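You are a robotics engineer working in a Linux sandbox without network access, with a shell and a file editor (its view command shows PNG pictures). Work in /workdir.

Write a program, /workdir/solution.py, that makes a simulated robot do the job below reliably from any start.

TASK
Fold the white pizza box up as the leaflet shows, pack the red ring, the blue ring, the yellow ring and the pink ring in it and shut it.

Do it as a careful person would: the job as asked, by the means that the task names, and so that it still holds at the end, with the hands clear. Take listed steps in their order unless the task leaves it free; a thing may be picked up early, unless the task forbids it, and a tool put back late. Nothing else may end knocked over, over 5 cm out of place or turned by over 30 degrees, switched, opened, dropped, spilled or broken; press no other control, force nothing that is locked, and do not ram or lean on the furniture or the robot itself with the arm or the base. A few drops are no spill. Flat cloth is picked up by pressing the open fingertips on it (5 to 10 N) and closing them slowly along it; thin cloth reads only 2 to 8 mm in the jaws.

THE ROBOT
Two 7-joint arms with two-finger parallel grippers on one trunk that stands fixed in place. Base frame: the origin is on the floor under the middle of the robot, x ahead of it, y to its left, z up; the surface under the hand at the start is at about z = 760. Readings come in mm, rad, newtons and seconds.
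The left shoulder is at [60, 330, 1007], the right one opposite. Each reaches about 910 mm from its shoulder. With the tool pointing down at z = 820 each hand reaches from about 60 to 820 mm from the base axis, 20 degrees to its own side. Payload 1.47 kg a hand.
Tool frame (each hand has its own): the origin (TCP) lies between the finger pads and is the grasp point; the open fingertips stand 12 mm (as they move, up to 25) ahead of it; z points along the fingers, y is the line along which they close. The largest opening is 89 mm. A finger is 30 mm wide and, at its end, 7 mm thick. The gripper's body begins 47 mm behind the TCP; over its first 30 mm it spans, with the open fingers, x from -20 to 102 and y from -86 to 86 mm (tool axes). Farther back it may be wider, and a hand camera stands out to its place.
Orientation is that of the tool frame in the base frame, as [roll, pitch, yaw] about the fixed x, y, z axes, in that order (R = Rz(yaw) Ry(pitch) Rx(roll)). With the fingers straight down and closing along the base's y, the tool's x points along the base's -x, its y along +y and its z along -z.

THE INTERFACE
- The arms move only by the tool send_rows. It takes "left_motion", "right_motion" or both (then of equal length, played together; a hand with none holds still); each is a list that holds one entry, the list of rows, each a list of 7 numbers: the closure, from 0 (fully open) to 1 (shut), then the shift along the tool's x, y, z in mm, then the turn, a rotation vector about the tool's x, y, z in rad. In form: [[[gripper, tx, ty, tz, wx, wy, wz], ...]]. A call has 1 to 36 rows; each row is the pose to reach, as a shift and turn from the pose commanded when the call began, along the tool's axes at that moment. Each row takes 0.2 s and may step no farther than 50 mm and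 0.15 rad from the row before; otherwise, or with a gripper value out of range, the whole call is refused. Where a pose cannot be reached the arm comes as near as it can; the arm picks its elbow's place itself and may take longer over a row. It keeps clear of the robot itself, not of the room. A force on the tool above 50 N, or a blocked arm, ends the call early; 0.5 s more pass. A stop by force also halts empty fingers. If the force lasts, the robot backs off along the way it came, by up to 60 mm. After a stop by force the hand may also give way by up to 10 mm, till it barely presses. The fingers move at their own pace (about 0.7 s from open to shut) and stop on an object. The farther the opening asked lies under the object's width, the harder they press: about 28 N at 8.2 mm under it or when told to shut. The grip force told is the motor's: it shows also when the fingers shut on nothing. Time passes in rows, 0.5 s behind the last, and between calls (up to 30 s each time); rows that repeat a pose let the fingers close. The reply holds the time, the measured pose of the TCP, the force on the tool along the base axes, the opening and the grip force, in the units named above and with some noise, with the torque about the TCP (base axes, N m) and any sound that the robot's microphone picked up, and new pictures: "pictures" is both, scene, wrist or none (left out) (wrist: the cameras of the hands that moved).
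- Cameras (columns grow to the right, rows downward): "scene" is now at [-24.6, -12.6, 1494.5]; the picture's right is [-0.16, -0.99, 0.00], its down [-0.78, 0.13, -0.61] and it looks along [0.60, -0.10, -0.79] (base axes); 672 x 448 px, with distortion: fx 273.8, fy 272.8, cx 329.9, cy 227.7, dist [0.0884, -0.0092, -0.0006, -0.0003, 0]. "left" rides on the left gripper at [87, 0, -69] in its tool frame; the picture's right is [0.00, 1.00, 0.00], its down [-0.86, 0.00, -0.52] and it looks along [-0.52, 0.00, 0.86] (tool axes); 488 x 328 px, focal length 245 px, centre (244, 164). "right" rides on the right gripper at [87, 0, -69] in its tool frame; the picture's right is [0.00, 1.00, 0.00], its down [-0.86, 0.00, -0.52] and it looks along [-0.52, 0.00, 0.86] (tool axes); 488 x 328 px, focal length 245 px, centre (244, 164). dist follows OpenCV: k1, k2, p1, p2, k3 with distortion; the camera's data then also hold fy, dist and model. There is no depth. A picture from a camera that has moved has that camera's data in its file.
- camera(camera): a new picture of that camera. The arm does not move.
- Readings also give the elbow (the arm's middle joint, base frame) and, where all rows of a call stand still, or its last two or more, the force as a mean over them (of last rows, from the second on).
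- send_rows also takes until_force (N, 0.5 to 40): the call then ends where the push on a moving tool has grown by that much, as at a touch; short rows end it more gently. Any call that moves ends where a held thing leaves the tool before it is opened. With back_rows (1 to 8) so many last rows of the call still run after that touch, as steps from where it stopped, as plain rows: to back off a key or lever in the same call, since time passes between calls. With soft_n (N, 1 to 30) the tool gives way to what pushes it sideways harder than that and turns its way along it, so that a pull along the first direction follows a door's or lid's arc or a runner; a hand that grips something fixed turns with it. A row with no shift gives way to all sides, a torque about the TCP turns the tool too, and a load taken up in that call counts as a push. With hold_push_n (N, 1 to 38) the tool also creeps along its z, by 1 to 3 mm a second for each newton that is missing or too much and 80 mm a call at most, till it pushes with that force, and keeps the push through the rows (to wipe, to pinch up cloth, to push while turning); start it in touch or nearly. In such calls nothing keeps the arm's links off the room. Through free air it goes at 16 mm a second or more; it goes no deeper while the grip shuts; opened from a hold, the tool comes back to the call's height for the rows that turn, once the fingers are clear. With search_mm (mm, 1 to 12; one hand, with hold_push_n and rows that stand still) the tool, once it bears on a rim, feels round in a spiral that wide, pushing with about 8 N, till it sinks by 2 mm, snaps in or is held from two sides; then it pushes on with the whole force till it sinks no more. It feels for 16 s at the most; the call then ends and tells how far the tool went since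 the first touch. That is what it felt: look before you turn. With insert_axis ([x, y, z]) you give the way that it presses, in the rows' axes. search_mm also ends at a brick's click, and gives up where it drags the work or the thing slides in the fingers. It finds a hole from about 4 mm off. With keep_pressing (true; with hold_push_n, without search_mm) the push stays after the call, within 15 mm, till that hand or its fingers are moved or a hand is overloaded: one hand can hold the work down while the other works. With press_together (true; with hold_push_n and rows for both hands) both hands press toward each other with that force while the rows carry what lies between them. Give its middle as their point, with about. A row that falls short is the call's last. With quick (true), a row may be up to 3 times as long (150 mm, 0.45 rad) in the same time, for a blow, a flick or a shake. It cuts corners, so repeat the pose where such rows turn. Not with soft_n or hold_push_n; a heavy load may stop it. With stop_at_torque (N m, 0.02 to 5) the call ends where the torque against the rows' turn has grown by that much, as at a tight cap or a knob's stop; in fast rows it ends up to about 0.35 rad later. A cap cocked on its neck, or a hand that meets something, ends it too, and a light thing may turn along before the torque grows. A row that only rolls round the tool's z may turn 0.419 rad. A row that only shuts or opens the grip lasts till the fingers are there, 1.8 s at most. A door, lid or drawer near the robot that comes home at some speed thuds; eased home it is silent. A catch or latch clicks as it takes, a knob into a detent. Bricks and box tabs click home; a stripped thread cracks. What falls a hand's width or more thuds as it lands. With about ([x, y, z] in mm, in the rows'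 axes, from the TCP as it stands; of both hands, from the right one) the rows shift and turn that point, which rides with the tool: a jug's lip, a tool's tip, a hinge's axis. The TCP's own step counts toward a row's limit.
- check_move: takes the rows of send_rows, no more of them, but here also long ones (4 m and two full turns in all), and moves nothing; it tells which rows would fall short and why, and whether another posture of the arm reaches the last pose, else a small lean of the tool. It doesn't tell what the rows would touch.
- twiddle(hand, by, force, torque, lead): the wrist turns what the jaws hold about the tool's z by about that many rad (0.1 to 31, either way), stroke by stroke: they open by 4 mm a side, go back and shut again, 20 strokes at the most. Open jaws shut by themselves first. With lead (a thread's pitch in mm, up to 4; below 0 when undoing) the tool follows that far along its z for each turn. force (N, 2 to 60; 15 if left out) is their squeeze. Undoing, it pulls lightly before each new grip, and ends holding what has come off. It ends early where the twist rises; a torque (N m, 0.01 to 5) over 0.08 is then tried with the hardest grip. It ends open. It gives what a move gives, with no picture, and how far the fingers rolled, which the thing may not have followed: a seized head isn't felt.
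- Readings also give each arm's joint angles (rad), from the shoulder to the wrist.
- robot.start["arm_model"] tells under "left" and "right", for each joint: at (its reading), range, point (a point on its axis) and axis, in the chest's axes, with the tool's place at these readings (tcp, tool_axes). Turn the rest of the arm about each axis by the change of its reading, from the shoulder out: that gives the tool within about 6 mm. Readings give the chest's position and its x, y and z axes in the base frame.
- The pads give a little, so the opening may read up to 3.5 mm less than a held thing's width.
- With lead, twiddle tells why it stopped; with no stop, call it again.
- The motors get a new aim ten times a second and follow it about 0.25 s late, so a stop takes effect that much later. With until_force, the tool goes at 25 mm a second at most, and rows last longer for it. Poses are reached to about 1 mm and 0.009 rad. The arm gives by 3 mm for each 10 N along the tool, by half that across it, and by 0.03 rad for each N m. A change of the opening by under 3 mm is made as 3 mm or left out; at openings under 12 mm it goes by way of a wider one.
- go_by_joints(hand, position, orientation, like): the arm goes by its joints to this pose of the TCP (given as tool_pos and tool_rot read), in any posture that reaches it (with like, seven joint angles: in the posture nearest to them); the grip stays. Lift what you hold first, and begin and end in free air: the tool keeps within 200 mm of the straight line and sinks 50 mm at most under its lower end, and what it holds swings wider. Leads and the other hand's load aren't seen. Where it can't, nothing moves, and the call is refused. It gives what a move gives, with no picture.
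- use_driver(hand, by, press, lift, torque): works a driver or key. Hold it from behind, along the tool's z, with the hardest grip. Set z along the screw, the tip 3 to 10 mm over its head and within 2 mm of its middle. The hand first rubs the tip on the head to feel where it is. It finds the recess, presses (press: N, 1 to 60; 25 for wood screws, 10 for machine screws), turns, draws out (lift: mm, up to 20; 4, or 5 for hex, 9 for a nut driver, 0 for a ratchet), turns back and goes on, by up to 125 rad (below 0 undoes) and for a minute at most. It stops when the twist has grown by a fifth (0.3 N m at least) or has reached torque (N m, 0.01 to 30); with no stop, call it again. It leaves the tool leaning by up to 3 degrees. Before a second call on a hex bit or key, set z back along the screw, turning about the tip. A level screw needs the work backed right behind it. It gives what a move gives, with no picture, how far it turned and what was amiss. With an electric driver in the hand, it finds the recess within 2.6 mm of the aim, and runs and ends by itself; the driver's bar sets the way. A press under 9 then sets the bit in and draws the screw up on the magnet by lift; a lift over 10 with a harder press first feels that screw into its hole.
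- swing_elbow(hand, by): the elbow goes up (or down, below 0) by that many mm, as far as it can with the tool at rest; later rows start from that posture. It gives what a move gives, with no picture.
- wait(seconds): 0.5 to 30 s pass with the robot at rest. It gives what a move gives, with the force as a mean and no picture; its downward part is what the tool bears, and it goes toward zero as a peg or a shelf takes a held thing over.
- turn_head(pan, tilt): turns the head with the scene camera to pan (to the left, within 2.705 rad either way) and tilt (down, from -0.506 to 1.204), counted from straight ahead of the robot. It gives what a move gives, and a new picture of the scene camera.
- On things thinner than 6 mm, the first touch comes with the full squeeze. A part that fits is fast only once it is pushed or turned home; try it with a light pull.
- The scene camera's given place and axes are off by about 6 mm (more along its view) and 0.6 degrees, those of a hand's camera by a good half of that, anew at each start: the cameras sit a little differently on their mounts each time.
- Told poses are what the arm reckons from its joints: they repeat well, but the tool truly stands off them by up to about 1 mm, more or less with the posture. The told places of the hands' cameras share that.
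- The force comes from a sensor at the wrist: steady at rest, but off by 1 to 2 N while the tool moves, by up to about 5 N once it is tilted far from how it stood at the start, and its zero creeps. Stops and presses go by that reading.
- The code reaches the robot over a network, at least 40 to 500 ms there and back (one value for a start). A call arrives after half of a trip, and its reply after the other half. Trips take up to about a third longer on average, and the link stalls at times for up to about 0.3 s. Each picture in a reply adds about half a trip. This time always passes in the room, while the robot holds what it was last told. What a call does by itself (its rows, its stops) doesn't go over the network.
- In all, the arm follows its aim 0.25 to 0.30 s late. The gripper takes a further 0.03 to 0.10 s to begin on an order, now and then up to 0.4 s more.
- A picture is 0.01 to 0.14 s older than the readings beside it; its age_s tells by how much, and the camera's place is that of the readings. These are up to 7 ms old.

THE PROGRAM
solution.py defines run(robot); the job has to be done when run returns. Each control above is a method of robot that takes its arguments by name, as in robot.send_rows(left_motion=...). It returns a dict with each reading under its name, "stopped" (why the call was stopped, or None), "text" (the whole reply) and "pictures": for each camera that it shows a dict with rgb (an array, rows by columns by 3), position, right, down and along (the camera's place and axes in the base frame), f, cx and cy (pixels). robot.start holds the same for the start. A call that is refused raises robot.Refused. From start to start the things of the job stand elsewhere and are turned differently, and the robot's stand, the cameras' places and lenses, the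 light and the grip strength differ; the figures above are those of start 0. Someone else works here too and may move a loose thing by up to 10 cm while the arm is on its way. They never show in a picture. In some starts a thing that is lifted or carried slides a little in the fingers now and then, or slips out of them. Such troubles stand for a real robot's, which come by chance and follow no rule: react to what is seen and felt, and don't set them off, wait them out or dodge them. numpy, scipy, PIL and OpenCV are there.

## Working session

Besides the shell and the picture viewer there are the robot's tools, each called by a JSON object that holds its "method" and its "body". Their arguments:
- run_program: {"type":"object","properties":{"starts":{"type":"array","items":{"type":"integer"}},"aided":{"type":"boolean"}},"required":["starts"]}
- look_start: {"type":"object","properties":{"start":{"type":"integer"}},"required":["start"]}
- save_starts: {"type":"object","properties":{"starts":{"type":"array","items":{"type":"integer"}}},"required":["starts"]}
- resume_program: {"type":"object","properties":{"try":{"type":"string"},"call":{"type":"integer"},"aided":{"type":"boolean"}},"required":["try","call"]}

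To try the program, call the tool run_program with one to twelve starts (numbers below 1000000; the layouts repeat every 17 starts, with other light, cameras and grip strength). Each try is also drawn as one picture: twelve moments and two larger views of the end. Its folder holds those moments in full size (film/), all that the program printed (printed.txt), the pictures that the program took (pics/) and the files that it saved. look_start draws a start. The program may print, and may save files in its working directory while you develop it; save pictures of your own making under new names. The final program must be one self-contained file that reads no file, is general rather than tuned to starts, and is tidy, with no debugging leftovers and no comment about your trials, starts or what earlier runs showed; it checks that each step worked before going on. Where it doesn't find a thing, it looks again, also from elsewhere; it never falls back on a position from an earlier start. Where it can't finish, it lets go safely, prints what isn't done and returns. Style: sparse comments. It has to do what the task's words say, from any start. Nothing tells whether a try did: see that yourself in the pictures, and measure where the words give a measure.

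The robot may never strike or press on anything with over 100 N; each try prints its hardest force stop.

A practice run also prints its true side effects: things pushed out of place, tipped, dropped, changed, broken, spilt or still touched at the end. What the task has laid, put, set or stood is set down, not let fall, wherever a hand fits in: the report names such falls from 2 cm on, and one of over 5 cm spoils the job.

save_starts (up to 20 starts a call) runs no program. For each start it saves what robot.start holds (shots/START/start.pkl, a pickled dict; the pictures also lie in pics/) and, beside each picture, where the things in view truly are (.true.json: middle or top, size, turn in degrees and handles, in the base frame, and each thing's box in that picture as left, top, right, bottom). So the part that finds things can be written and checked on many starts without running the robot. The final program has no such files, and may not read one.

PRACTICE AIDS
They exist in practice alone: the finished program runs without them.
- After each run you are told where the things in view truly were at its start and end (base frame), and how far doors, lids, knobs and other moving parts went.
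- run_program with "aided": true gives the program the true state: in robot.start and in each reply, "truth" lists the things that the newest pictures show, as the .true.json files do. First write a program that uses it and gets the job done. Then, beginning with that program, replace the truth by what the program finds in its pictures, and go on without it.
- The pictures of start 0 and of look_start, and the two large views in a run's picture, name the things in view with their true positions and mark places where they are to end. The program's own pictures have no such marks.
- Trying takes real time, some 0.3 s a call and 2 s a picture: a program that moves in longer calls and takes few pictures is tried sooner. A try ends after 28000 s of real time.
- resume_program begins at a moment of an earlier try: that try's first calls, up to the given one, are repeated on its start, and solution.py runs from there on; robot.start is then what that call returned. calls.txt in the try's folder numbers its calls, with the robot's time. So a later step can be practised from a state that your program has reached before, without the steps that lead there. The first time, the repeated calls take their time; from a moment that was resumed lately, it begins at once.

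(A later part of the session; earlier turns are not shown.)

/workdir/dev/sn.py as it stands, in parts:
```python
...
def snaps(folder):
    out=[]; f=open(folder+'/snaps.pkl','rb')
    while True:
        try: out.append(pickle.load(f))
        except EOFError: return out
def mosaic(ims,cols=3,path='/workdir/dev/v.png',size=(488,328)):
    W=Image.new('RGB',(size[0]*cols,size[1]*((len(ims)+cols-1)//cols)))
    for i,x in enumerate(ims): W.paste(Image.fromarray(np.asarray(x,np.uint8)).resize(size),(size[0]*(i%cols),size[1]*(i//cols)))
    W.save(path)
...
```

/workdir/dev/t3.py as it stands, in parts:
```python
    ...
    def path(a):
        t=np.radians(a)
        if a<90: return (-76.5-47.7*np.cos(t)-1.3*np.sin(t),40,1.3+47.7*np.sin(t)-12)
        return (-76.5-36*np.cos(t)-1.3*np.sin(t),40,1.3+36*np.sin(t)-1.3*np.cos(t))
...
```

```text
truly, parts that move: white pizza box left front ear turns from 90 (shut) to 0 (open) degrees: -0 at the start, -25.8 to 150.5 on the way, 89.6 at the end; white pizza box left side turns from 90 (shut) to 0 (open) degrees: 0 at the start, 0 to 145.4 on the way, 89.6 at the end; white pizza box left back ear turns from 90 (shut) to 0 (open) degrees: 0 at the start, -25.7 to 151.5 on the way, 89.4 at the end; white pizza box inner wall turns from 90 (shut) to 0 (open) degrees: -0 at the start, -0 to 108.7 on the way, 90.8 at the end; white pizza box wall top turns from 90 (shut) to 0 (open) degrees: -0 at the start, -0 to 96.3 on the way, 88.4 at the end; white pizza box front wall turns from 90 (shut) to 0 (open) degrees: -0 at the start, -0 to 91.2 on the way, 89.4 at the end; white pizza box left lid wing turns from 90 (shut) to 0 (open) degrees: 0 at the start, 0 to 142 on the way, 87.8 at the end; white pizza box back wall turns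 from 90 (shut) to 0 (open) degrees: -0 at the start, -0.2 to 90.5 on the way, 87.5 at the end

start 20: the program ran to its end; ended at 584 s after 266 calls; force stops 0; side effects: none; picture: runs/038_start20/film.png
truly, at the start (base frame, mm): white pizza box middle [540.0, 56.0, 761.0], turned 0.0 degrees; red ring middle [496.0, -268.0, 780.0], turned 134.0 degrees; white pizza box inside top [540.0, 58.0, 763.0], turned 0.0 degrees; blue ring middle [438.0, -206.0, 780.0], turned 134.0 degrees; yellow ring middle [434.0, -327.0, 780.0], turned 134.0 degrees; pink ring middle [376.0, -265.0, 780.0], turned 134.0 degrees; white pizza box left side middle [439.0, 56.0, 761.0], turned to 0.0 degrees (shut 90.0, open 0.0); white pizza box left front ear middle [439.0, -46.0, 761.0], turned to -0.0 degrees (shut 90.0, open 0.0); napkin ring board middle [436.0, -266.0, 766.0], turned 134.0 degrees; white pizza box left back ear middle [440.0, 157.0, 761.0], turned to 0.0 degrees (shut 90.0, open 0.0); white pizza box front wall middle [540.0, -44.0, 761.0], turned to -0.0 degrees (shut 90.0, open 0.0); white pizza box wall top middle [540.0, -72.0, 761.0], turned to -0.0 degrees (shut 90.0, open 0.0); white pizza box back wall middle [540.0, 157.0, 761.0], turned to -0.0 degrees (shut 90.0, open 0.0); white pizza box inner wall middle [540.0, -99.0, 761.0], turned to -0.0 degrees (shut 90.0, open 0.0); white pizza box left lid wing middle [450.0, 256.0, 761.0], turned to 0.0 degrees (shut 90.0, open 0.0); white pizza box right side middle [641.0, 56.0, 761.0], turned to 0.0 degrees (shut 90.0, open 0.0)
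truly, at the end (base frame, mm): white pizza box middle [512.0, 53.0, 761.0], turned 1.0 degrees; white pizza box inside top [512.0, 54.0, 763.0], turned 1.0 degrees; white pizza box lid middle [512.0, 60.0, 807.0], turned to 94.7 degrees (shut 90.0, open 0.0); white pizza box left lid wing middle [440.0, 57.0, 788.0], turned to 87.8 degrees (shut 90.0, open 0.0); white pizza box left side middle [436.0, 52.0, 786.0], turned to 89.6 degrees (shut 90.0, open 0.0); white pizza box wall top middle [513.0, -21.0, 810.0], turned to 90.5 degrees (shut 90.0, open 0.0); white pizza box left back ear middle [462.0, 126.0, 786.0], turned to 89.4 degrees (shut 90.0, open 0.0); white pizza box inner wall middle [513.0, -17.0, 786.0], turned to 88.6 degrees (shut 90.0, open 0.0); white pizza box lid flap middle [513.0, -12.0, 784.0], turned to 84.9 degrees (shut 90.0, open 0.0); white pizza box front wall middle [513.0, -24.0, 786.0], turned to 89.4 degrees (shut 90.0, open 0.0); white pizza box back wall middle [512.0, 130.0, 786.0], turned to 87.5 degrees (shut 90.0, open 0.0); white pizza box right lid wing middle [585.0, 58.0, 788.0], turned to 87.8 degrees (shut 90.0, open 0.0); white pizza box right back ear middle [561.0, 127.0, 786.0], turned to 89.5 degrees (shut 90.0, open 0.0); white pizza box right side middle [589.0, 53.0, 786.0], turned to 89.6 degrees (shut 90.0, open 0.0); mixing cup middle [782.0, 408.0, 795.0], turned -90.0 degrees; napkin ring board middle [436.0, -266.0, 766.0], turned 134.0 degrees
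truly, parts that move: white pizza box left side turns from 90 (shut) to 0 (open) degrees: 0 at the start, 0 to 145.8 on the way, 89.6 at the end; white pizza box left front ear turns from 90 (shut) to 0 (open) degrees: -0 at the start, -27 to 148.6 on the way, 89.6 at the end; white pizza box left back ear turns from 90 (shut) to 0 (open) degrees: 0 at the start, -27 to 149 on the way, 89.4 at the end; white pizza box front wall turns from 90 (shut) to 0 (open) degrees: -0 at the start, -0 to 91 on the way, 89.4 at the end; white pizza box wall top turns from 90 (shut) to 0 (open) degrees: -0 at the start, -0 to 97.9 on the way, 90.5 at the end; white pizza box back wall turns from 90 (shut) to 0 (open) degrees: -0 at the start, -0.2 to 90.5 on the way, 87.5 at the end; white pizza box inner wall turns from 90 (shut) to 0 (open) degrees: -0 at the start, -0 to 108.6 on the way, 88.6 at the end; white pizza box left lid wing turns from 90 (shut) to 0 (open) degrees: 0 at the start, 0 to 144.7 on the way, 87.8 at the end

start 23: the program ran to its end; ended at 586 s after 287 calls; force stops 0; side effects: none; picture: runs/038_start23/film.png
truly, at the start (base frame, mm): white pizza box middle [590.0, 106.0, 761.0], turned 0.0 degrees; red ring middle [531.0, -185.0, 780.0], turned -150.0 degrees; white pizza box inside top [590.0, 108.0, 763.0], turned 0.0 degrees; blue ring middle [458.0, -228.0, 780.0], turned -150.0 degrees; yellow ring middle [574.0, -258.0, 780.0], turned -150.0 degrees; pink ring middle [500.0, -301.0, 780.0], turned -150.0 degrees; white pizza box left front ear middle [489.0, 4.0, 761.0], turned to -0.0 degrees (shut 90.0, open 0.0); white pizza box left side middle [489.0, 106.0, 761.0], turned to 0.0 degrees (shut 90.0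, open 0.0); napkin ring board middle [516.0, -243.0, 766.0], turned -150.0 degrees; white pizza box left back ear middle [490.0, 206.0, 761.0], turned to 0.0 degrees (shut 90.0, open 0.0); white pizza box front wall middle [590.0, 5.0, 761.0], turned to -0.0 degrees (shut 90.0, open 0.0); white pizza box wall top middle [590.0, -22.0, 761.0], turned to -0.0 degrees (shut 90.0, open 0.0); white pizza box inner wall middle [590.0, -49.0, 761.0], turned to -0.0 degrees (shut 90.0, open 0.0); white pizza box back wall middle [590.0, 207.0, 761.0], turned to -0.0 degrees (shut 90.0, open 0.0); white pizza box left lid wing middle [500.0, 305.0, 761.0], turned to 0.0 degrees (shut 90.0, open 0.0); white pizza box right front ear middle [691.0, 4.0, 761.0], turned to -0.0 degrees (shut 90.0, open 0.0)
truly, at the end (base frame, mm): white pizza box middle [519.0, 98.0, 761.0], turned 1.0 degrees; white pizza box inside top [519.0, 100.0, 763.0], turned 1.0 degrees; white pizza box lid middle [519.0, 105.0, 808.0], turned to 93.9 degrees (shut 90.0, open 0.0); white pizza box left lid wing middle [446.0, 102.0, 789.0], turned to 87.8 degrees (shut 90.0, open 0.0); white pizza box left side middle [442.0, 97.0, 786.0], turned to 89.4 degrees (shut 90.0, open 0.0); white pizza box wall top middle [520.0, 25.0, 810.0], turned to 85.7 degrees (shut 90.0, open 0.0); white pizza box left back ear middle [468.0, 171.0, 786.0], turned to 89.5 degrees (shut 90.0, open 0.0); white pizza box lid flap middle [520.0, 33.0, 787.0], turned to 85.7 degrees (shut 90.0, open 0.0); white pizza box inner wall middle [520.0, 29.0, 786.0], turned to 93.4 degrees (shut 90.0, open 0.0); white pizza box front wall middle [520.0, 21.0, 786.0], turned to 89.4 degrees (shut 90.0, open 0.0); white pizza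 box back wall middle [518.0, 176.0, 786.0], turned to 87.4 degrees (shut 90.0, open 0.0); white pizza box right lid wing middle [591.0, 104.0, 789.0], turned to 87.7 degrees (shut 90.0, open 0.0); white pizza box right back ear middle [567.0, 172.0, 786.0], turned to 89.5 degrees (shut 90.0, open 0.0); white pizza box right side middle [595.0, 99.0, 786.0], turned to 89.4 degrees (shut 90.0, open 0.0); mixing cup middle [832.0, 458.0, 795.0], turned -90.0 degrees; napkin ring board middle [516.0, -243.0, 766.0], turned -150.0 degrees
truly, parts that move: white pizza box left front ear turns from 90 (shut) to 0 (open) degrees: -0 at the start, -27.9 to 149.9 on the way, 89.6 at the end; white pizza box left side turns from 90 (shut) to 0 (open) degrees: 0 at the start, 0 to 146.5 on the way, 89.4 at the end; white pizza box left back ear turns from 90 (shut) to 0 (open) degrees: 0 at the start, -27.9 to 147.3 on the way, 89.5 at the end; white pizza box front wall turns from 90 (shut) to 0 (open) degrees: -0 at the start, -0 to 90.9 on the way, 89.4 at the end; white pizza box wall top turns from 90 (shut) to 0 (open) degrees: -0 at the start, -0 to 97.5 on the way, 85.7 at the end; white pizza box inner wall turns from 90 (shut) to 0 (open) degrees: -0 at the start, -0 to 106.1 on the way, 93.4 at the end; white pizza box back wall turns from 90 (shut) to 0 (open) degrees: -0 at the start, -0.2 to 90.5 on the way, 87.4 at the end; white pizza box left lid wing turns from 90 (shut) to 0 (open) degrees: 0 at the start, 0 to 143 on the way, 87.8 at the end

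start 24: the program ran to its end; ended at 497 s after 191 calls; force stops 0; side effects: none; picture: runs/038_start24/film.png
truly, at the start (base frame, mm): white pizza box middle [498.0, 96.0, 761.0], turned -5.0 degrees; red ring middle [368.0, -177.0, 780.0], turned -110.0 degrees; white pizza box inside top [499.0, 97.0, 763.0], turned -5.0 degrees; blue ring middle [338.0, -257.0, 780.0], turned -110.0 degrees; yellow ring middle [448.0, -206.0, 780.0], turned -110.0 degrees; pink ring middle [418.0, -286.0, 780.0], turned -110.0 degrees; white pizza box left side middle [398.0, 105.0, 761.0], turned to 0.0 degrees (shut 90.0, open 0.0); white pizza box front wall middle [489.0, -5.0, 761.0], turned to -0.0 degrees (shut 90.0, open 0.0); white pizza box left front ear middle [389.0, 3.0, 761.0], turned to -0.0 degrees (shut 90.0, open 0.0); napkin ring board middle [393.0, -232.0, 766.0], turned -110.0 degrees; white pizza box wall top middle [487.0, -32.0, 761.0], turned to -0.0 degrees (shut 90.0, open 0.0); white pizza box inner wall middle [484.0, -59.0, 761.0], turned to -0.0 degrees (shut 90.0, open 0.0); white pizza box back wall middle [508.0, 196.0, 761.0], turned to -0.0 degrees (shut 90.0, open 0.0); white pizza box right side middle [599.0, 86.0, 761.0], turned to 0.0 degrees (shut 90.0, open 0.0); white pizza box left back ear middle [408.0, 204.0, 761.0], turned to 0.0 degrees (shut 90.0, open 0.0); white pizza box right front ear middle [589.0, -16.0, 761.0], turned to -0.0 degrees (shut 90.0, open 0.0)
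truly, at the end (base frame, mm): white pizza box middle [499.0, 98.0, 761.0], turned -5.0 degrees; red ring middle [368.0, -177.0, 780.0], turned -110.0 degrees; white pizza box inside top [499.0, 99.0, 763.0], turned -5.0 degrees; blue ring middle [338.0, -257.0, 780.0], turned -110.0 degrees; yellow ring middle [448.0, -206.0, 780.0], turned -110.0 degrees; pink ring middle [418.0, -286.0, 780.0], turned -110.0 degrees; white pizza box right back ear middle [555.0, 167.0, 786.0], turned to 88.2 degrees (shut 90.0, open 0.0); white pizza box wall top middle [493.0, 24.0, 810.0], turned to 77.0 degrees (shut 90.0, open 0.0); white pizza box left back ear middle [455.0, 176.0, 786.0], turned to 87.5 degrees (shut 90.0, open 0.0); white pizza box back wall middle [507.0, 198.0, 762.0], turned to 0.2 degrees (shut 90.0, open 0.0); white pizza box right front ear middle [541.0, 21.0, 786.0], turned to 89.6 degrees (shut 90.0, open 0.0); white pizza box front wall middle [493.0, 21.0, 786.0], turned to 89.6 degrees (shut 90.0, open 0.0); white pizza box inner wall middle [493.0, 28.0, 787.0], turned to 101.9 degrees (shut 90.0, open 0.0); white pizza box right side middle [576.0, 91.0, 786.0], turned to 88.6 degrees (shut 90.0, open 0.0); white pizza box left front ear middle [445.0, 28.0, 786.0], turned to 89.6 degrees (shut 90.0, open 0.0); white pizza box left side middle [422.0, 104.0, 786.0], turned to 88.6 degrees (shut 90.0, open 0.0)
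truly, parts that move: white pizza box left side turns from 90 (shut) to 0 (open) degrees: 0 at the start, 0 to 146.6 on the way, 88.6 at the end; white pizza box front wall turns from 90 (shut) to 0 (open) degrees: -0 at the start, -0 to 91.2 on the way, 89.6 at the end; white pizza box left front ear turns from 90 (shut) to 0 (open) degrees: -0 at the start, -27.9 to 150.1 on the way, 89.6 at the end; white pizza box wall top turns from 90 (shut) to 0 (open) degrees: -0 at the start, -0 to 86.4 on the way, 77 at the end; white pizza box inner wall turns from 90 (shut) to 0 (open) degrees: -0 at the start, -0 to 110.5 on the way, 101.9 at the end; white pizza box back wall turns from 90 (shut) to 0 (open) degrees: -0 at the start, -0 to 0.3 on the way, 0.2 at the end; white pizza box right side turns from 90 (shut) to 0 (open) degrees: 0 at the start, 0 to 141.3 on the way, 88.6 at the end; white pizza box left back ear turns from 90 (shut) to 0 (open) degrees: 0 at the start, -27.9 to 150.5 on the way, 87.5 at the end
Gave up: the tabs did not click home. Not done: lock the front wall, fold the wings and the tuck, raise the lid, pack the rings, shut the lid.

start 25: the program ran to its end; ended at 608 s after 266 calls; force stops 0; side effects: none; picture: runs/038_start25/film.png
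truly, at the start (base frame, mm): white pizza box middle [598.0, 98.0, 761.0], turned 2.0 degrees; red ring middle [435.0, -207.0, 780.0], turned -87.0 degrees; white pizza box inside top [598.0, 100.0, 763.0], turned 2.0 degrees; blue ring middle [439.0, -292.0, 780.0], turned -87.0 degrees; yellow ring middle [520.0, -203.0, 780.0], turned -87.0 degrees; pink ring middle [524.0, -287.0, 780.0], turned -87.0 degrees; napkin ring board middle [480.0, -247.0, 766.0], turned -87.0 degrees; white pizza box left side middle [498.0, 94.0, 761.0], turned to 0.0 degrees (shut 90.0, open 0.0); white pizza box left front ear middle [501.0, -8.0, 761.0], turned to -0.0 degrees (shut 90.0, open 0.0); white pizza box left back ear middle [494.0, 194.0, 761.0], turned to 0.0 degrees (shut 90.0, open 0.0); white pizza box front wall middle [602.0, -3.0, 761.0], turned to -0.0 degrees (shut 90.0, open 0.0); white pizza box wall top middle [603.0, -30.0, 761.0], turned to -0.0 degrees (shut 90.0, open 0.0); white pizza box inner wall middle [604.0, -57.0, 761.0], turned to -0.0 degrees (shut 90.0, open 0.0); white pizza box back wall middle [595.0, 199.0, 761.0], turned to -0.0 degrees (shut 90.0, open 0.0); white pizza box left lid wing middle [501.0, 294.0, 761.0], turned to 0.0 degrees (shut 90.0, open 0.0)
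truly, at the end (base frame, mm): white pizza box middle [524.0, 88.0, 761.0], turned 3.0 degrees; white pizza box inside top [524.0, 90.0, 763.0], turned 3.0 degrees; white pizza box lid middle [523.0, 96.0, 806.0], turned to 95.1 degrees (shut 90.0, open 0.0); white pizza box left lid wing middle [451.0, 89.0, 788.0], turned to 87.8 degrees (shut 90.0, open 0.0); white pizza box left side middle [447.0, 84.0, 786.0], turned to 89.7 degrees (shut 90.0, open 0.0); white pizza box wall top middle [528.0, 15.0, 809.0], turned to 93.6 degrees (shut 90.0, open 0.0); white pizza box left back ear middle [470.0, 159.0, 786.0], turned to 89.4 degrees (shut 90.0, open 0.0); white pizza box inner wall middle [528.0, 19.0, 785.0], turned to 85.6 degrees (shut 90.0, open 0.0); white pizza box lid flap middle [528.0, 23.0, 783.0], turned to 84.5 degrees (shut 90.0, open 0.0); white pizza box front wall middle [528.0, 12.0, 786.0], turned to 89.4 degrees (shut 90.0, open 0.0); white pizza box back wall middle [519.0, 166.0, 786.0], turned to 87.5 degrees (shut 90.0, open 0.0); white pizza box right lid wing middle [596.0, 98.0, 788.0], turned to 87.8 degrees (shut 90.0, open 0.0); white pizza box right back ear middle [569.0, 165.0, 786.0], turned to 89.4 degrees (shut 90.0, open 0.0); white pizza box right side middle [600.0, 93.0, 786.0], turned to 89.7 degrees (shut 90.0, open 0.0); napkin ring board middle [480.0, -247.0, 766.0], turned -87.0 degrees; mixing cup middle [832.0, 458.0, 795.0], turned -90.0 degrees
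truly, parts that move: white pizza box left side turns from 90 (shut) to 0 (open) degrees: 0 at the start, 0 to 146.1 on the way, 89.7 at the end; white pizza box left front ear turns from 90 (shut) to 0 (open) degrees: -0 at the start, -27.7 to 147.1 on the way, 89.6 at the end; white pizza box left back ear turns from 90 (shut) to 0 (open) degrees: 0 at the start, -27.7 to 147.7 on the way, 89.4 at the end; white pizza box front wall turns from 90 (shut) to 0 (open) degrees: -0 at the start, -0 to 90.9 on the way, 89.4 at the end; white pizza box wall top turns from 90 (shut) to 0 (open) degrees: -0 at the start, -0 to 98.2 on the way, 93.6 at the end; white pizza box inner wall turns from 90 (shut) to 0 (open) degrees: -0 at the start, -0 to 107.2 on the way, 85.6 at the end; white pizza box back wall turns from 90 (shut) to 0 (open) degrees: -0 at the start, -0.2 to 90.5 on the way, 87.5 at the end; white pizza box left lid wing turns from 90 (shut) to 0 (open) degrees: 0 at the start, 0 to 141.9 on the way, 87.8 at the end

start 26: the program ran to its end; ended at 429 s after 190 calls; force stops 0; side effects: none; picture: runs/038_start26/film.png
truly, at the start (base frame, mm): white pizza box middle [598.0, 102.0, 761.0], turned -3.0 degrees; red ring middle [706.0, -229.0, 780.0], turned 133.0 degrees; white pizza box inside top [598.0, 104.0, 763.0], turned -3.0 degrees; blue ring middle [649.0, -167.0, 780.0], turned 133.0 degrees; yellow ring middle [644.0, -287.0, 780.0], turned 133.0 degrees; pink ring middle [586.0, -225.0, 780.0], turned 133.0 degrees; white pizza box left side middle [498.0, 107.0, 761.0], turned to 0.0 degrees (shut 90.0, open 0.0); white pizza box left back ear middle [503.0, 207.0, 761.0], turned to 0.0 degrees (shut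 90.0, open 0.0); white pizza box left front ear middle [492.0, 5.0, 761.0], turned to -0.0 degrees (shut 90.0, open 0.0); white pizza box left lid wing middle [518.0, 306.0, 761.0], turned to 0.0 degrees (shut 90.0, open 0.0); white pizza box back wall middle [603.0, 203.0, 761.0], turned to -0.0 degrees (shut 90.0, open 0.0); white pizza box lid middle [608.0, 298.0, 761.0], turned to -0.0 degrees (shut 90.0, open 0.0); white pizza box front wall middle [593.0, 1.0, 761.0], turned to -0.0 degrees (shut 90.0, open 0.0); white pizza box wall top middle [591.0, -26.0, 761.0], turned to -0.0 degrees (shut 90.0, open 0.0); white pizza box inner wall middle [590.0, -53.0, 761.0], turned to -0.0 degrees (shut 90.0, open 0.0); white pizza box right side middle [699.0, 97.0, 761.0], turned to 0.0 degrees (shut 90.0, open 0.0)
truly, at the end (base frame, mm): white pizza box middle [528.0, 107.0, 761.0], turned -2.0 degrees; red ring middle [706.0, -229.0, 780.0], turned 133.0 degrees; white pizza box inside top [528.0, 109.0, 763.0], turned -2.0 degrees; blue ring middle [649.0, -167.0, 780.0], turned 133.0 degrees; yellow ring middle [644.0, -287.0, 780.0], turned 133.0 degrees; pink ring middle [586.0, -225.0, 780.0], turned 133.0 degrees; white pizza box right back ear middle [582.0, 180.0, 788.0], turned to 85.8 degrees (shut 90.0, open 0.0); white pizza box inner wall middle [525.0, 23.0, 815.0], turned to 72.6 degrees (shut 90.0, open 0.0); white pizza box wall top middle [525.0, 1.0, 803.0], turned to 34.7 degrees (shut 90.0, open 0.0); white pizza box left back ear middle [479.0, 184.0, 787.0], turned to 85.1 degrees (shut 90.0, open 0.0); white pizza box back wall middle [531.0, 208.0, 762.0], turned to 0.3 degrees (shut 90.0, open 0.0); white pizza box right front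 ear middle [576.0, 32.0, 789.0], turned to 89.9 degrees (shut 90.0, open 0.0); white pizza box front wall middle [525.0, 15.0, 781.0], turned to 52.0 degrees (shut 90.0, open 0.0); white pizza box right side middle [607.0, 104.0, 786.0], turned to 83.8 degrees (shut 90.0, open 0.0); white pizza box left side middle [450.0, 109.0, 786.0], turned to 86.5 degrees (shut 90.0, open 0.0); white pizza box lid middle [534.0, 303.0, 762.0], turned to -0.3 degrees (shut 90.0, open 0.0)
truly, parts that move: white pizza box left side turns from 90 (shut) to 0 (open) degrees: 0 at the start, 0 to 145.8 on the way, 86.5 at the end; white pizza box left back ear turns from 90 (shut) to 0 (open) degrees: 0 at the start, -26.9 to 148.3 on the way, 85.1 at the end; white pizza box left front ear turns from 90 (shut) to 0 (open) degrees: -0 at the start, -26.9 to 150.2 on the way, 86.3 at the end; white pizza box left lid wing turns from 90 (shut) to 0 (open) degrees: 0 at the start, 0 to 0 on the way, 0 at the end; white pizza box back wall turns from 90 (shut) to 0 (open) degrees: -0 at the start, -0 to 0.8 on the way, 0.3 at the end; white pizza box lid turns from 90 (shut) to 0 (open) degrees: -0 at the start, -0.3 to -0 on the way, -0.3 at the end; white pizza box front wall turns from 90 (shut) to 0 (open) degrees: -0 at the start, -0 to 91.3 on the way, 52 at the end; white pizza box wall top turns from 90 (shut) to 0 (open) degrees: -0 at the start, -0 to 61.8 on the way, 34.7 at the end
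Gave up: the tabs did not click home. Not done: lock the front wall, fold the wings and the tuck, raise the lid, pack the rings, shut the lid.

start 27: the program ran to its end; ended at 657 s after 296 calls; force stops 0; side effects: none; picture: runs/038_start27/film.png
truly, at the start (base frame, mm): white pizza box middle [590.0, 56.0, 761.0], turned 0.0 degrees; red ring middle [427.0, -281.0, 780.0], turned -54.0 degrees; white pizza box inside top [590.0, 58.0, 763.0], turned 0.0 degrees; blue ring middle [477.0, -350.0, 780.0], turned -54.0 degrees; yellow ring middle [496.0, -231.0, 780.0], turned -54.0 degrees; pink ring middle [546.0, -300.0, 780.0], turned -54.0 degrees; white pizza box left side middle [489.0, 56.0, 761.0], turned to 0.0 degrees (shut 90.0, open 0.0); white pizza box left front ear middle [489.0, -46.0, 761.0], turned to -0.0 degrees (shut 90.0, open 0.0); white pizza box left back ear middle [490.0, 157.0, 761.0], turned to 0.0 degrees (shut 90.0, open 0.0); white pizza box front wall middle [590.0, -44.0, 761.0], turned to -0.0 degrees (shut 90.0, open 0.0); white pizza box wall top middle [590.0, -72.0, 761.0], turned to -0.0 degrees (shut 90.0, open 0.0); white pizza box back wall middle [590.0, 157.0, 761.0], turned to -0.0 degrees (shut 90.0, open 0.0); white pizza box inner wall middle [590.0, -99.0, 761.0], turned to -0.0 degrees (shut 90.0, open 0.0); napkin ring board middle [486.0, -290.0, 766.0], turned -54.0 degrees; white pizza box left lid wing middle [500.0, 256.0, 761.0], turned to 0.0 degrees (shut 90.0, open 0.0); white pizza box right side middle [691.0, 56.0, 761.0], turned to 0.0 degrees (shut 90.0, open 0.0)
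truly, at the end (base frame, mm): white pizza box middle [516.0, 49.0, 761.0], turned 1.0 degrees; white pizza box inside top [516.0, 50.0, 763.0], turned 1.0 degrees; white pizza box lid middle [516.0, 56.0, 806.0], turned to 95.0 degrees (shut 90.0, open 0.0); white pizza box left lid wing middle [443.0, 52.0, 788.0], turned to 87.8 degrees (shut 90.0, open 0.0); white pizza box wall top middle [517.0, -25.0, 810.0], turned to 90.4 degrees (shut 90.0, open 0.0); white pizza box left side middle [439.0, 47.0, 786.0], turned to 89.7 degrees (shut 90.0, open 0.0); white pizza box inner wall middle [517.0, -21.0, 786.0], turned to 88.7 degrees (shut 90.0, open 0.0); white pizza box left back ear middle [465.0, 121.0, 786.0], turned to 89.5 degrees (shut 90.0, open 0.0); white pizza box lid flap middle [517.0, -17.0, 784.0], turned to 84.7 degrees (shut 90.0, open 0.0); white pizza box front wall middle [517.0, -28.0, 786.0], turned to 89.4 degrees (shut 90.0, open 0.0); white pizza box back wall middle [514.0, 126.0, 786.0], turned to 87.5 degrees (shut 90.0, open 0.0); white pizza box right lid wing middle [588.0, 55.0, 788.0], turned to 87.8 degrees (shut 90.0, open 0.0); white pizza box right side middle [592.0, 50.0, 786.0], turned to 89.7 degrees (shut 90.0, open 0.0); white pizza box right back ear middle [564.0, 123.0, 786.0], turned to 89.5 degrees (shut 90.0, open 0.0); napkin ring board middle [486.0, -290.0, 766.0], turned -54.0 degrees; mixing cup middle [832.0, 408.0, 795.0], turned -90.0 degrees
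truly, parts that move: white pizza box left side turns from 90 (shut) to 0 (open) degrees: 0 at the start, 0 to 145 on the way, 89.7 at the end; white pizza box left front ear turns from 90 (shut) to 0 (open) degrees: -0 at the start, -24.8 to 149.8 on the way, 89.6 at the end; white pizza box left back ear turns from 90 (shut) to 0 (open) degrees: 0 at the start, -24.8 to 149.9 on the way, 89.5 at the end; white pizza box front wall turns from 90 (shut) to 0 (open) degrees: -0 at the start, -0 to 91.2 on the way, 89.4 at the end; white pizza box wall top turns from 90 (shut) to 0 (open) degrees: -0 at the start, -0 to 97.9 on the way, 90.4 at the end; white pizza box back wall turns from 90 (shut) to 0 (open) degrees: -0 at the start, -0.2 to 90.5 on the way, 87.5 at the end; white pizza box inner wall turns from 90 (shut) to 0 (open) degrees: -0 at the start, -0 to 109.6 on the way, 88.7 at the end; white pizza box left lid wing turns from 90 (shut) to 0 (open) degrees: 0 at the start, 0 to 139.7 on the way, 87.8 at the end

start 29: the program ran to its end; ended at 607 s after 257 calls; force stops 1, the hardest at 51 N; side effects: ring box lid is still touched; picture: runs/038_start29/film.png
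truly, at the start (base frame, mm): white pizza box middle [598.0, 96.0, 761.0], turned 3.0 degrees; red ring middle [528.0, -298.0, 780.0], turned 99.0 degrees; white pizza box inside top [598.0, 98.0, 763.0], turned 3.0 degrees; blue ring middle [516.0, -214.0, 780.0], turned 99.0 degrees; yellow ring middle [444.0, -311.0, 780.0], turned 99.0 degrees; pink ring middle [432.0, -227.0, 780.0], turned 99.0 degrees; napkin ring board middle [480.0, -263.0, 766.0], turned 99.0 degrees; white pizza box left side middle [497.0, 91.0, 761.0], turned to 0.0 degrees (shut 90.0, open 0.0); white pizza box left back ear middle [492.0, 191.0, 761.0], turned to 0.0 degrees (shut 90.0, open 0.0); white pizza box left front ear middle [503.0, -11.0, 761.0], turned to -0.0 degrees (shut 90.0, open 0.0); white pizza box back wall middle [592.0, 197.0, 761.0], turned to -0.0 degrees (shut 90.0, open 0.0); white pizza box front wall middle [603.0, -4.0, 761.0], turned to -0.0 degrees (shut 90.0, open 0.0); white pizza box wall top middle [605.0, -32.0, 761.0], turned to -0.0 degrees (shut 90.0, open 0.0); white pizza box inner wall middle [606.0, -59.0, 761.0], turned to -0.0 degrees (shut 90.0, open 0.0); white pizza box left lid wing middle [497.0, 290.0, 761.0], turned to 0.0 degrees (shut 90.0, open 0.0); white pizza box right side middle [698.0, 102.0, 761.0], turned to 0.0 degrees (shut 90.0, open 0.0)
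truly, at the end (base frame, mm): white pizza box middle [530.0, 58.0, 761.0], turned 5.0 degrees; red ring middle [557.0, 96.0, 771.0], turned 58.0 degrees; white pizza box inside top [530.0, 59.0, 763.0], turned 5.0 degrees; blue ring middle [497.0, 91.0, 771.0], turned 58.0 degrees; yellow ring middle [561.0, 40.0, 771.0], turned 59.0 degrees; pink ring middle [502.0, 34.0, 771.0], turned 58.0 degrees; white pizza box lid flap middle [523.0, 132.0, 963.0], turned to 37.9 degrees (shut 90.0, open 0.0); white pizza box lid middle [522.0, 148.0, 877.0], turned to 25.9 degrees (shut 90.0, open 0.0); white pizza box right lid wing middle [599.0, 137.0, 879.0], turned to 76.9 degrees (shut 90.0, open 0.0); white pizza box wall top middle [537.0, -16.0, 810.0], turned to 90.0 degrees (shut 90.0, open 0.0); white pizza box left lid wing middle [450.0, 123.0, 879.0], turned to 84.5 degrees (shut 90.0, open 0.0); white pizza box inner wall middle [536.0, -12.0, 786.0], turned to 89.1 degrees (shut 90.0, open 0.0); white pizza box front wall middle [537.0, -19.0, 786.0], turned to 89.4 degrees (shut 90.0, open 0.0); white pizza box back wall middle [522.0, 143.0, 784.0], turned to 67.2 degrees (shut 90.0, open 0.0); white pizza box right back ear middle [573.0, 135.0, 786.0], turned to 88.9 degrees (shut 90.0, open 0.0); white pizza box right side middle [607.0, 65.0, 786.0], turned to 89.2 degrees (shut 90.0, open 0.0)
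truly, parts that move: white pizza box left side turns from 90 (shut) to 0 (open) degrees: 0 at the start, 0 to 146.5 on the way, 89.3 at the end; white pizza box left back ear turns from 90 (shut) to 0 (open) degrees: 0 at the start, -27.9 to 147.9 on the way, 91.4 at the end; white pizza box left front ear turns from 90 (shut) to 0 (open) degrees: -0 at the start, -27.9 to 148.9 on the way, 89.6 at the end; white pizza box back wall turns from 90 (shut) to 0 (open) degrees: -0 at the start, -0.2 to 91.3 on the way, 67.2 at the end; white pizza box front wall turns from 90 (shut) to 0 (open) degrees: -0 at the start, -0 to 90.9 on the way, 89.4 at the end; white pizza box wall top turns from 90 (shut) to 0 (open) degrees: -0 at the start, -0 to 98 on the way, 90 at the end; white pizza box inner wall turns from 90 (shut) to 0 (open) degrees: -0 at the start, -0 to 108.3 on the way, 89.1 at the end; white pizza box left lid wing turns from 90 (shut) to 0 (open) degrees: 0 at the start, 0 to 142.8 on the way, 84.5 at the end
Gave up: the arm was stopped: stopped in row 9 (left hand): the force on the tool passed its limit at 51 N (the readings are from after the stop); the commanded pose is now the measured one. Not done: shut the lid.
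```

```bash
cd /workdir; python3 dev/sum.py runs/038_*
```

```text
038_start1 
  find blank 0s#0: <ELBOW 1 -444.0> <ELBOW 2 -444.0> cal True [162,106,192,216] [162,106,192,216] 
  fold side 18s#8: u9 u10 u12 nw=87 u8 u9 u10 fw=86 
  fold ears 114s#48: nw=85 fw=83 fbe=89 nbe=88 nw=86 fw=84 ffe=88 nfe=88 
  lock front 182s#76: u8 u5 u6 R11N r9@12 r9@9 r9@7 r9@12 r9@9 r9@6 r9@12 r9@9 r9@7 r9@9 r9@6 r9@11 r9@8 r9@5 r9@12 r9@9 r9@6 r9@12 r10@9 r9@6 R6N r10@10 r9@7 r10@5 r10@11 r9@9 r10@7 r9@10 r9@7 r10@5 r9@13 r9@10 r10@7 r10@13 r10@9 r10@6 r10@12 r10@9 r10@6 r9@12 r10@9 R10N r10@10 r10@7 r10@5 r10@12 r10@10 r10@8 r10@6 r10@13 r10@11 r10@8 r10@6 r10@14 r10@11 r10@8 r10@5 r10@14 r10@11 r10@8 r10@6 r10@13 <GAVE UP the tabs did not click home>
038_start17 
  find blank 0s#0: <ELBOW 1 -379.0> <ELBOW 2 -379.0> cal True [143,99,187,201] [143,99,187,202] 
  fold side 18s#8: u8 u10 u11 nw=87 u9 u9 u10 fw=85 
  fold ears 119s#48: nw=86 fw=82 fbe=88 nbe=89 nw=87 fw=84 ffe=86 nfe=85 
  lock front 192s#76: u7 u6 u6 R15N r20@10 r9@10 r9@7 r9@13 r10@10 r9@7 r9@13 r9@9 <note 107 ['heard: click,click']> r9@6 
  fold wings 280s#113: u8 u10 u11 nw=84 u9 u0 u10 u11 u11 fw=83 u10 u11 u11 t=52 
  raise lid 420s#172: raised2.7 bw=36 
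  pack rings 463s#191: g0/16.3/40.3 g0/16.4/39.9 g0/16.6/39.9 g0/16.3/40.3 <in box {'red': [30.0,30.0,17.0],'blue': [-31.5,31.6,17.0],'yellow': [30.3,-25.5,17.0],'pin> 
  shut lid 565s#245: lever55.2 167:6N 173:4N 173:91N 185:6N shutTrue
038_start2 
  find blank 0s#0: <ELBOW 1 -380.0> <ELBOW 2 -380.0> cal True [146,92,192,216] [146,92,192,216] 
  fold side 19s#8: u8 u11 u12 nw=89 u9 u9 u10 fw=86 
  fold ears 113s#44: nw=87 fw=84 fbe=92 nbe=89 nw=88 fw=84 ffe=86 nfe=84 
  lock front 189s#72: <nudge 2.3> HIGH1.9 u7 u5 HIGH1.9 u9 R10N r18@12 r9@11 r9@9 r9@6 <note 99 ['heard: click,click']> r10@14 
  fold wings 272s#105: u8 u10 u11 nw=86 u10 u9 u9 fw=85 u9 u10 u11 t=51 
  raise lid 402s#159: raised2.8 bw=38 
  pack rings 446s#178: g0/16.3/41.2 g0/16.2/41.2 g0/16.5/41.2 g0/16.4/41.2 <note 226 ['row 6 (right hand): the held thing left the tool; the commanded pose> <TROUBLE row 6 (right hand): the held thing left the tool; > <in box {'red': [29.1,33.7,17.0],'blue': [-29.4,32.4,17.0],'yellow': [30.3,-23.3,17.0]}> g75/17.2/41.2 <in box {'red': [29.2,33.7,17.0],'blue': [-29.4,32.5,17.0],'yellow': [30.3,-23.4,17.0],'pin> 
  shut lid 584s#248: lever53.2 167:6N 173:3N 173:92N 185:8N shutTrue
038_start20 
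  find blank 0s#0: cal True [165,101,191,207] [165,103,191,207] 
  fold side 16s#8: u9 u11 u12 nw=88 u10 u9 u9 fw=85 
  fold ears 114s#48: nw=87 fw=82 fbe=92 nbe=90 nw=87 fw=84 ffe=88 nfe=85 
  lock front 187s#76: u8 u6 u7 R20N r22@13 r9@14 r9@11 r9@8 r9@5 <note 104 ['heard: click,click']> r10@13 
  fold wings 263s#110: u10 u10 u12 nw=86 u8 u8 u9 fw=84 u9 u10 u11 t=50 
  raise lid 386s#164: raised2.8 bw=37 
  pack rings 429s#183: g0/16.5/41.2 g0/16.3/41.2 g0/16.6/41.2 <ELBOW 224 -369.0> g0/16.4/41.2 <in box {'red': [28.7,32.8,17.0],'blue': [-29.8,33.2,17.0],'yellow': [28.4,-22.7,17.0],'pin> 
  shut lid 532s#237: lever55.1 167:5N 173:4N 173:95N 185:4N shutTrue
038_start23 
  find blank 0s#0: cal True [150,104,192,194] [150,104,192,195] 
  fold side 16s#8: u8 u11 u12 nw=88 u8 u8 u9 fw=85 
  fold ears 111s#48: nw=86 fw=81 fbe=91 nbe=87 nw=88 fw=82 ffe=85 nfe=87 
  lock front 180s#76: u7 u5 u6 R14N r20@11 r9@11 r9@8 r9@5 r9@13 <note 104 ['heard: click,click']> r9@11 
  fold wings 253s#110: u8 u11 u12 nw=85 u9 u0 u10 u9 u10 fw=83 u10 u10 u11 t=50 
  raise lid 381s#169: raised2.9 bw=37 
  pack rings 422s#188: g0/16.5/40.0 g0/16.4/0.0 <in box {'red': [28.8,32.8,17.0]}> g0/16.5/40.3 g0/16.4/40.0 g0/16.3/40.0 <in box {'red': [28.8,32.7,17.0],'blue': [-28.2,31.8,17.0],'yellow': [32.8,-24.3,17.0],'pin> 
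  shut lid 535s#257: lever55.8 167:5N 173:3N 173:92N 185:4N shutTrue
038_start24 
  find blank 0s#0: cal True [153,100,192,207] [153,100,192,207] 
  fold side 17s#8: u8 u10 u11 nw=88 u10 u9 u10 fw=85 
  fold ears 117s#44: nw=86 fw=82 fbe=90 nbe=89 nw=86 fw=82 ffe=87 nfe=87 
  lock front 196s#73: u7 u5 u7 R16N r10@11 r9@9 r9@7 r9@15 r9@12 r9@9 r10@7 r10@15 r10@12 r10@10 r10@7 r10@5 r10@14 r10@11 r9@9 r10@6 r10@14 r10@11 r10@8 r10@5 R3N r10@9 r10@7 r10@15 r10@12 r10@10 r10@8 r10@6 r10@14 r10@12 r10@9 r10@6 r10@14 r10@12 r10@8 r10@5 r10@14 r10@11 r10@8 r10@6 r10@14 R7N r10@9 r10@7 r10@5 r10@15 r10@13 r10@11 r10@8 r10@6 r10@15 r10@12 r10@10 r10@7 r10@14 r10@12 r10@9 r10@6 r10@14 r10@12 r10@9 r10@6 <GAVE UP the tabs did not click home>
038_start25 
  find blank 0s#0: cal True [153,98,195,202] [153,98,195,202] 
  fold side 17s#8: u8 u10 u12 nw=88 u8 u9 u9 fw=85 
  fold ears 120s#48: nw=85 fw=84 fbe=92 nbe=88 nw=88 fw=84 ffe=89 nfe=83 
  lock front 195s#76: u7 u6 u9 R9N r22@11 r9@11 r9@8 r9@6 <note 101 ['heard: click,click']> r9@8 
  fold wings 271s#108: LOCl(94/94 0.4,3.0,0.3) u8 u10 u10 nw=85 u10 u8 u9 LOCl(47/48 0.6,3.1,0.3) fw=84 u9 u10 u10 LOCl(52/54 0.5,3.5,0.3) t=50 
  raise lid 399s#161: raised3.1 bw=37 
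  pack rings 443s#180: <ELBOW 185 -375.9> <ELBOW 187 -374.9> g0/16.2/40.0 g0/16.6/40.0 g0/16.6/40.4 g0/16.5/40.0 <in box {'red': [30.2,31.4,17.0],'blue': [-28.3,33.0,17.0],'yellow': [30.3,-22.6,17.0],'pin> 
  shut lid 552s#237: lever54.7 167:6N 173:4N 173:92N 185:7N shutTrue
038_start26 
  find blank 0s#0: cal True [144,108,192,195] [144,108,192,195] 
  fold side 18s#8: u8 u9 u11 nw=87 u10 u8 u10 fw=85 
  fold ears 111s#48: nw=86 fw=83 fbe=89 nbe=88 LOCr(36/36 3.8,2.1,-0.1) LOCr(52/52 4.0,1.7,-0.1) nw=87 fw=82 ffe=89 nfe=86 
  lock front 180s#76: u8 u5 u8 R17N r9@11 r9@10 r9@8 r9@6 r9@10 r10@10 r10@8 r10@8 r10@7 r9@15 r10@13 r10@11 r10@9 r10@7 r9@15 r9@12 r10@10 r10@8 r10@6 r10@14 R6N r10@10 r10@8 r10@6 r9@13 r10@11 r10@10 r10@8 r10@7 r10@15 r10@13 r10@10 r10@8 r10@6 r10@14 r10@12 r10@9 r10@7 r10@14 r10@12 r10@10 R11N r10@9 r10@7 r10@6 r10@15 r10@13 r10@11 r10@9 r10@7 r10@6 r9@14 r10@12 r10@10 r10@8 r10@6 r9@14 r10@12 r10@9 r10@7 r10@14 r10@12 <GAVE UP the tabs did not click home>
038_start27 
  find blank 0s#0: cal True [144,97,190,203] [144,97,190,203] 
  fold side 17s#8: u8 u10 u12 nw=87 u10 u0 u9 u8 u10 fw=84 
  fold ears 132s#54: nw=85 fw=83 fbe=90 nbe=91 nw=86 fw=82 ffe=88 nfe=87 
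  lock front 206s#82: u7 u5 u5 R15N r9@12 r9@10 r9@7 r9@4 r9@13 r9@11 r9@8 r9@5 <note 113 ['heard: click,click']> r9@14 
  fold wings 296s#120: u8 u9 u11 LOCl(71/71 -0.3,3.0,0.1) nw=83 u9 u0 u10 u9 u10 LOCl(48/48 0.1,3.1,0.1) fw=83 u9 u10 u11 t=50 
  raise lid 434s#179: raised3.2 bw=37 
  pack rings 476s#198: <ELBOW 203 -425.9> <ELBOW 205 -393.0> <ELBOW 207 -393.1> g0/16.8/40.4 <ELBOW 215 -393.0> g0/16.7/0.0 <in box {'red': [28.9,34.1,17.0]}> <ELBOW 230 -408.0> <ELBOW 232 -370.1> <ELBOW 234 -368.9> g0/16.6/40.4 g0/16.8/40.0 g0/16.9/40.0 <in box {'red': [28.9,34.1,17.0],'blue': [-29.6,33.4,17.0],'yellow': [31.2,-22.9,17.0],'pin> 
  shut lid 602s#267: lever54.2 167:6N 173:4N 173:91N 185:6N shutTrue
038_start29 
  find blank 0s#0: cal True [150,100,192,216] [150,100,192,216] 
  fold side 18s#8: u8 u11 u12 nw=87 u8 u9 u9 fw=85 
  fold ears 122s#48: nw=87 fw=83 fbe=92 nbe=89 nw=88 fw=85 ffe=87 nfe=84 
  lock front 196s#76: u6 u5 u7 R11N r21@14 r9@14 r9@12 r9@9 r9@7 r9@14 r9@12 <note 105 ['heard: click,click']> r9@9 
  fold wings 280s#111: u9 u10 u11 nw=85 u8 u8 u10 fw=82 u9 u10 u11 t=51 
  raise lid 411s#164: raised2.9 bw=37 
  pack rings 456s#183: g0/16.3/41.2 g0/16.3/41.2 <ELBOW 212 -377.9> <ELBOW 213 -377.0> g0/16.1/41.2 g0/16.4/41.2 <in box {'red': [30.8,32.4,17.0],'blue': [-29.2,33.6,17.0],'yellow': [30.1,-21.6,17.0],'pin> 
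  shut lid 567s#238: lever48.0 <note 252 ['row 9 (left hand): the force on the tool passed its limit at 51 N (t> <GAVE UP row 9 (left hand): the force on the tool passed it>
```

```bash
cd /workdir
for s in 1 26 24 27 17 2 20 23 25 29; do echo "$s $(grep -B3 -m1 '^ridge' runs/038_start$s/log.txt | grep -E 'creased|^ridge' | tr '\n' ' ' | sed 's/, /,/g; s/  */ /g; s/front wall=/f/; s/inner wall=/i/; s/ridge=/r/') $(grep -m1 '^rock' runs/038_start$s/log.txt | sed 's/, /,/g')"; done; tail -8 runs/038_start29/log.txt | sed 's/, /,/g' | cut -c1-250; grep -n "" runs/038_start26/calls.txt | sed -n 76,100p | tr '\n' ' '; python3 dev/sum.py runs/033_* | grep wings
```

```text
1  creased f35 r17 [-1.8,-1.1,-0.1] ridge [31.3,-68.5,40.3] [-1.1,-3.5,11.3] 22.9 3.8  rock [32.6,-74.2,12.1] [1.5,-10.2,5.0] 9.2 19.7 
26  creased f32 r17 [-4.2,-0.9,0.1] ridge [31.6,-68.0,44.8] [-4.0,-4.2,16.9] 22.8 6.8  rock [31.2,-74.2,11.3] [-2.5,-10.1,6.3] 9.2 25.0 
24  creased f34 r18 [-0.5,-0.4,0.0] ridge [31.5,-67.4,43.3] [-4.3,-5.3,16.2] 22.9 4.7  rock [31.1,-72.6,11.4] [-3.2,-10.9,6.4] 9.5 26.2 
27  creased f36 i7 r12 [-2.0,1.0,-0.0] ridge [31.6,-66.2,43.1] [-3.4,-1.2,14.9] 23.7 5.4  rock [30.4,-72.5,12.3] [-4.4,-5.8,8.0] 9.2 27.4 
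17  creased f36 i7 r10 [-1.9,-0.0,0.2] ridge [32.3,-66.7,42.4] [-3.5,-3.7,14.8] 22.4 4.5  rock [31.1,-67.4,10.4] [-1.4,-4.2,3.4] 20.5 23.8 
2  creased f32 i3 r14 [-1.4,2.0,0.2] ridge [32.0,-67.4,39.4] [-0.7,1.6,9.7] 22.0 3.5  rock [30.9,-67.0,11.9] [-1.1,0.2,5.0] 18.4 27.8 
20  creased f32 i4 r17 [-1.9,1.0,-0.1] ridge [31.7,-66.4,40.7] [-4.9,-6.0,19.7] 22.4 3.7  rock [30.7,-66.5,13.0] [-3.3,0.2,5.8] 21.6 20.0 
23  creased f33 i4 r16 [-0.8,0.9,-0.1] ridge [31.9,-65.6,43.7] [-2.1,-1.4,14.2] 23.0 5.4  rock [30.7,-67.6,11.2] [0.8,1.1,2.9] 19.5 20.9 
25  creased f31 r17 [-1.4,0.5,-0.1] ridge [32.1,-67.1,39.7] [-1.2,-1.0,9.1] 21.6 2.7  rock [30.6,-66.6,11.4] [-0.8,-1.1,3.9] 22.1 24.1 
29  creased f33 i7 near wall=85 r14 [-2.3,1.3,-0.2] ridge [31.7,-65.7,42.8] [-1.0,-0.0,11.4] 22.8 4.8  rock [31.8,-66.1,14.5] [-0.1,-2.2,5.1] 21.2 23.7 
hold [-0.2,-69.2,51.3] [-1.6,1.4,22.1]
ASTRAY right [-4.5,-3.4,-19.6] [-0.2,-0.5,-0.6]
  loc r True 47 61 [0.4,0.3,0.5] err [1.4,-1.4,1.3] at [528.1,77.2,5.3] back wall=91 far back ear=95 far wing=79 inner wall=89 lid=42 ridge=91 tuck=38 
lever 48.0 [-8.5,12.3,29.8]
   pushed far back ear=107 far wing=77  [-0.4,0.1,-1.3] 
   note 252 ['stopped in row 9 (left hand): the force on the tool passed its limit at 51 N (the readings are from after the ']
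GAVE UP the arm was stopped: stopped in row 9 (left hand): the force on the tool passed its limit at 51 N (the readings are from after the stop); the commanded pose is now the measured one
   end back wall=67 far back ear=89 lid=26  [1.9,-19.7,-0.2] {'r': [31.0,16.0,11.0],'b': [-30.0,17.0,11.0],'y': [29.0,-40.0,11.0],'p': [-30.0,-41.0,11.0]}
76:76 180.4 s camera 77:77 184.1 s send_rows 78:78 187.0 s send_rows 79:79 188.4 s send_rows 80:80 189.8 s send_rows 81:81 191.3 s send_rows 82:82 192.7 s send_rows 83:83 195.8 s send_rows 84:84 198.9 s send_rows 85:85 200.9 s send_rows 86:86 203.9 s send_rows 87:87 206.9 s send_rows 88:88 209.2 s send_rows 89:89 209.3 s camera 90:90 210.7 s send_rows 91:91 212.7 s send_rows 92:92 215.1 s send_rows 93:93 217.7 s send_rows 94:94 223.3 s wait 95:95 225.9 s send_rows 96:96 227.3 s send_rows 97:97 229.5 s send_rows 98:98 231.6 s send_rows 99:99 233.8 s send_rows 100:100 235.8 s send_rows   fold wings 253s#105: u11 u12 nw=84 u9 u10 fw=87 u10 u12 t=49 
  fold wings 273s#112: u9 u11 nw=84 u9 u10 fw=83 u10 u12 t=50 
  fold wings 229s#99: u11 u12 nw=85 u8 u10 fw=85 u11 u12 t=51 
  fold wings 274s#102: u10 u11 nw=85 u9 u9 fw=86 u10 u11 t=51 
```

```bash
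cd /workdir && ls runs/038_start29/film/; python3 - <<'EOF'
import sys; sys.path.insert(0,'dev')
from sn import *
S=snaps('runs/038_start29')
print([(s['tag'],s['call']) for s in S[-4:]])
fs=sorted(glob.glob('runs/038_start29/film/*'))
mosaic([s['pic']['rgb'] for s in S[-3:]]+[np.array(Image.open(f).convert('RGB')) for f in fs[-3:]])
EOF
```

```text
00_0s.png
01_27s.png
02_51s.png
03_93s.png
04_124s.png
05_160s.png
06_201s.png
07_245s.png
08_307s.png
09_430s.png
10_536s.png
11_607s.png
[('look_into_box', 238), ('lower_lid', 248), ('pushed', 251), ('end', 257)]
```

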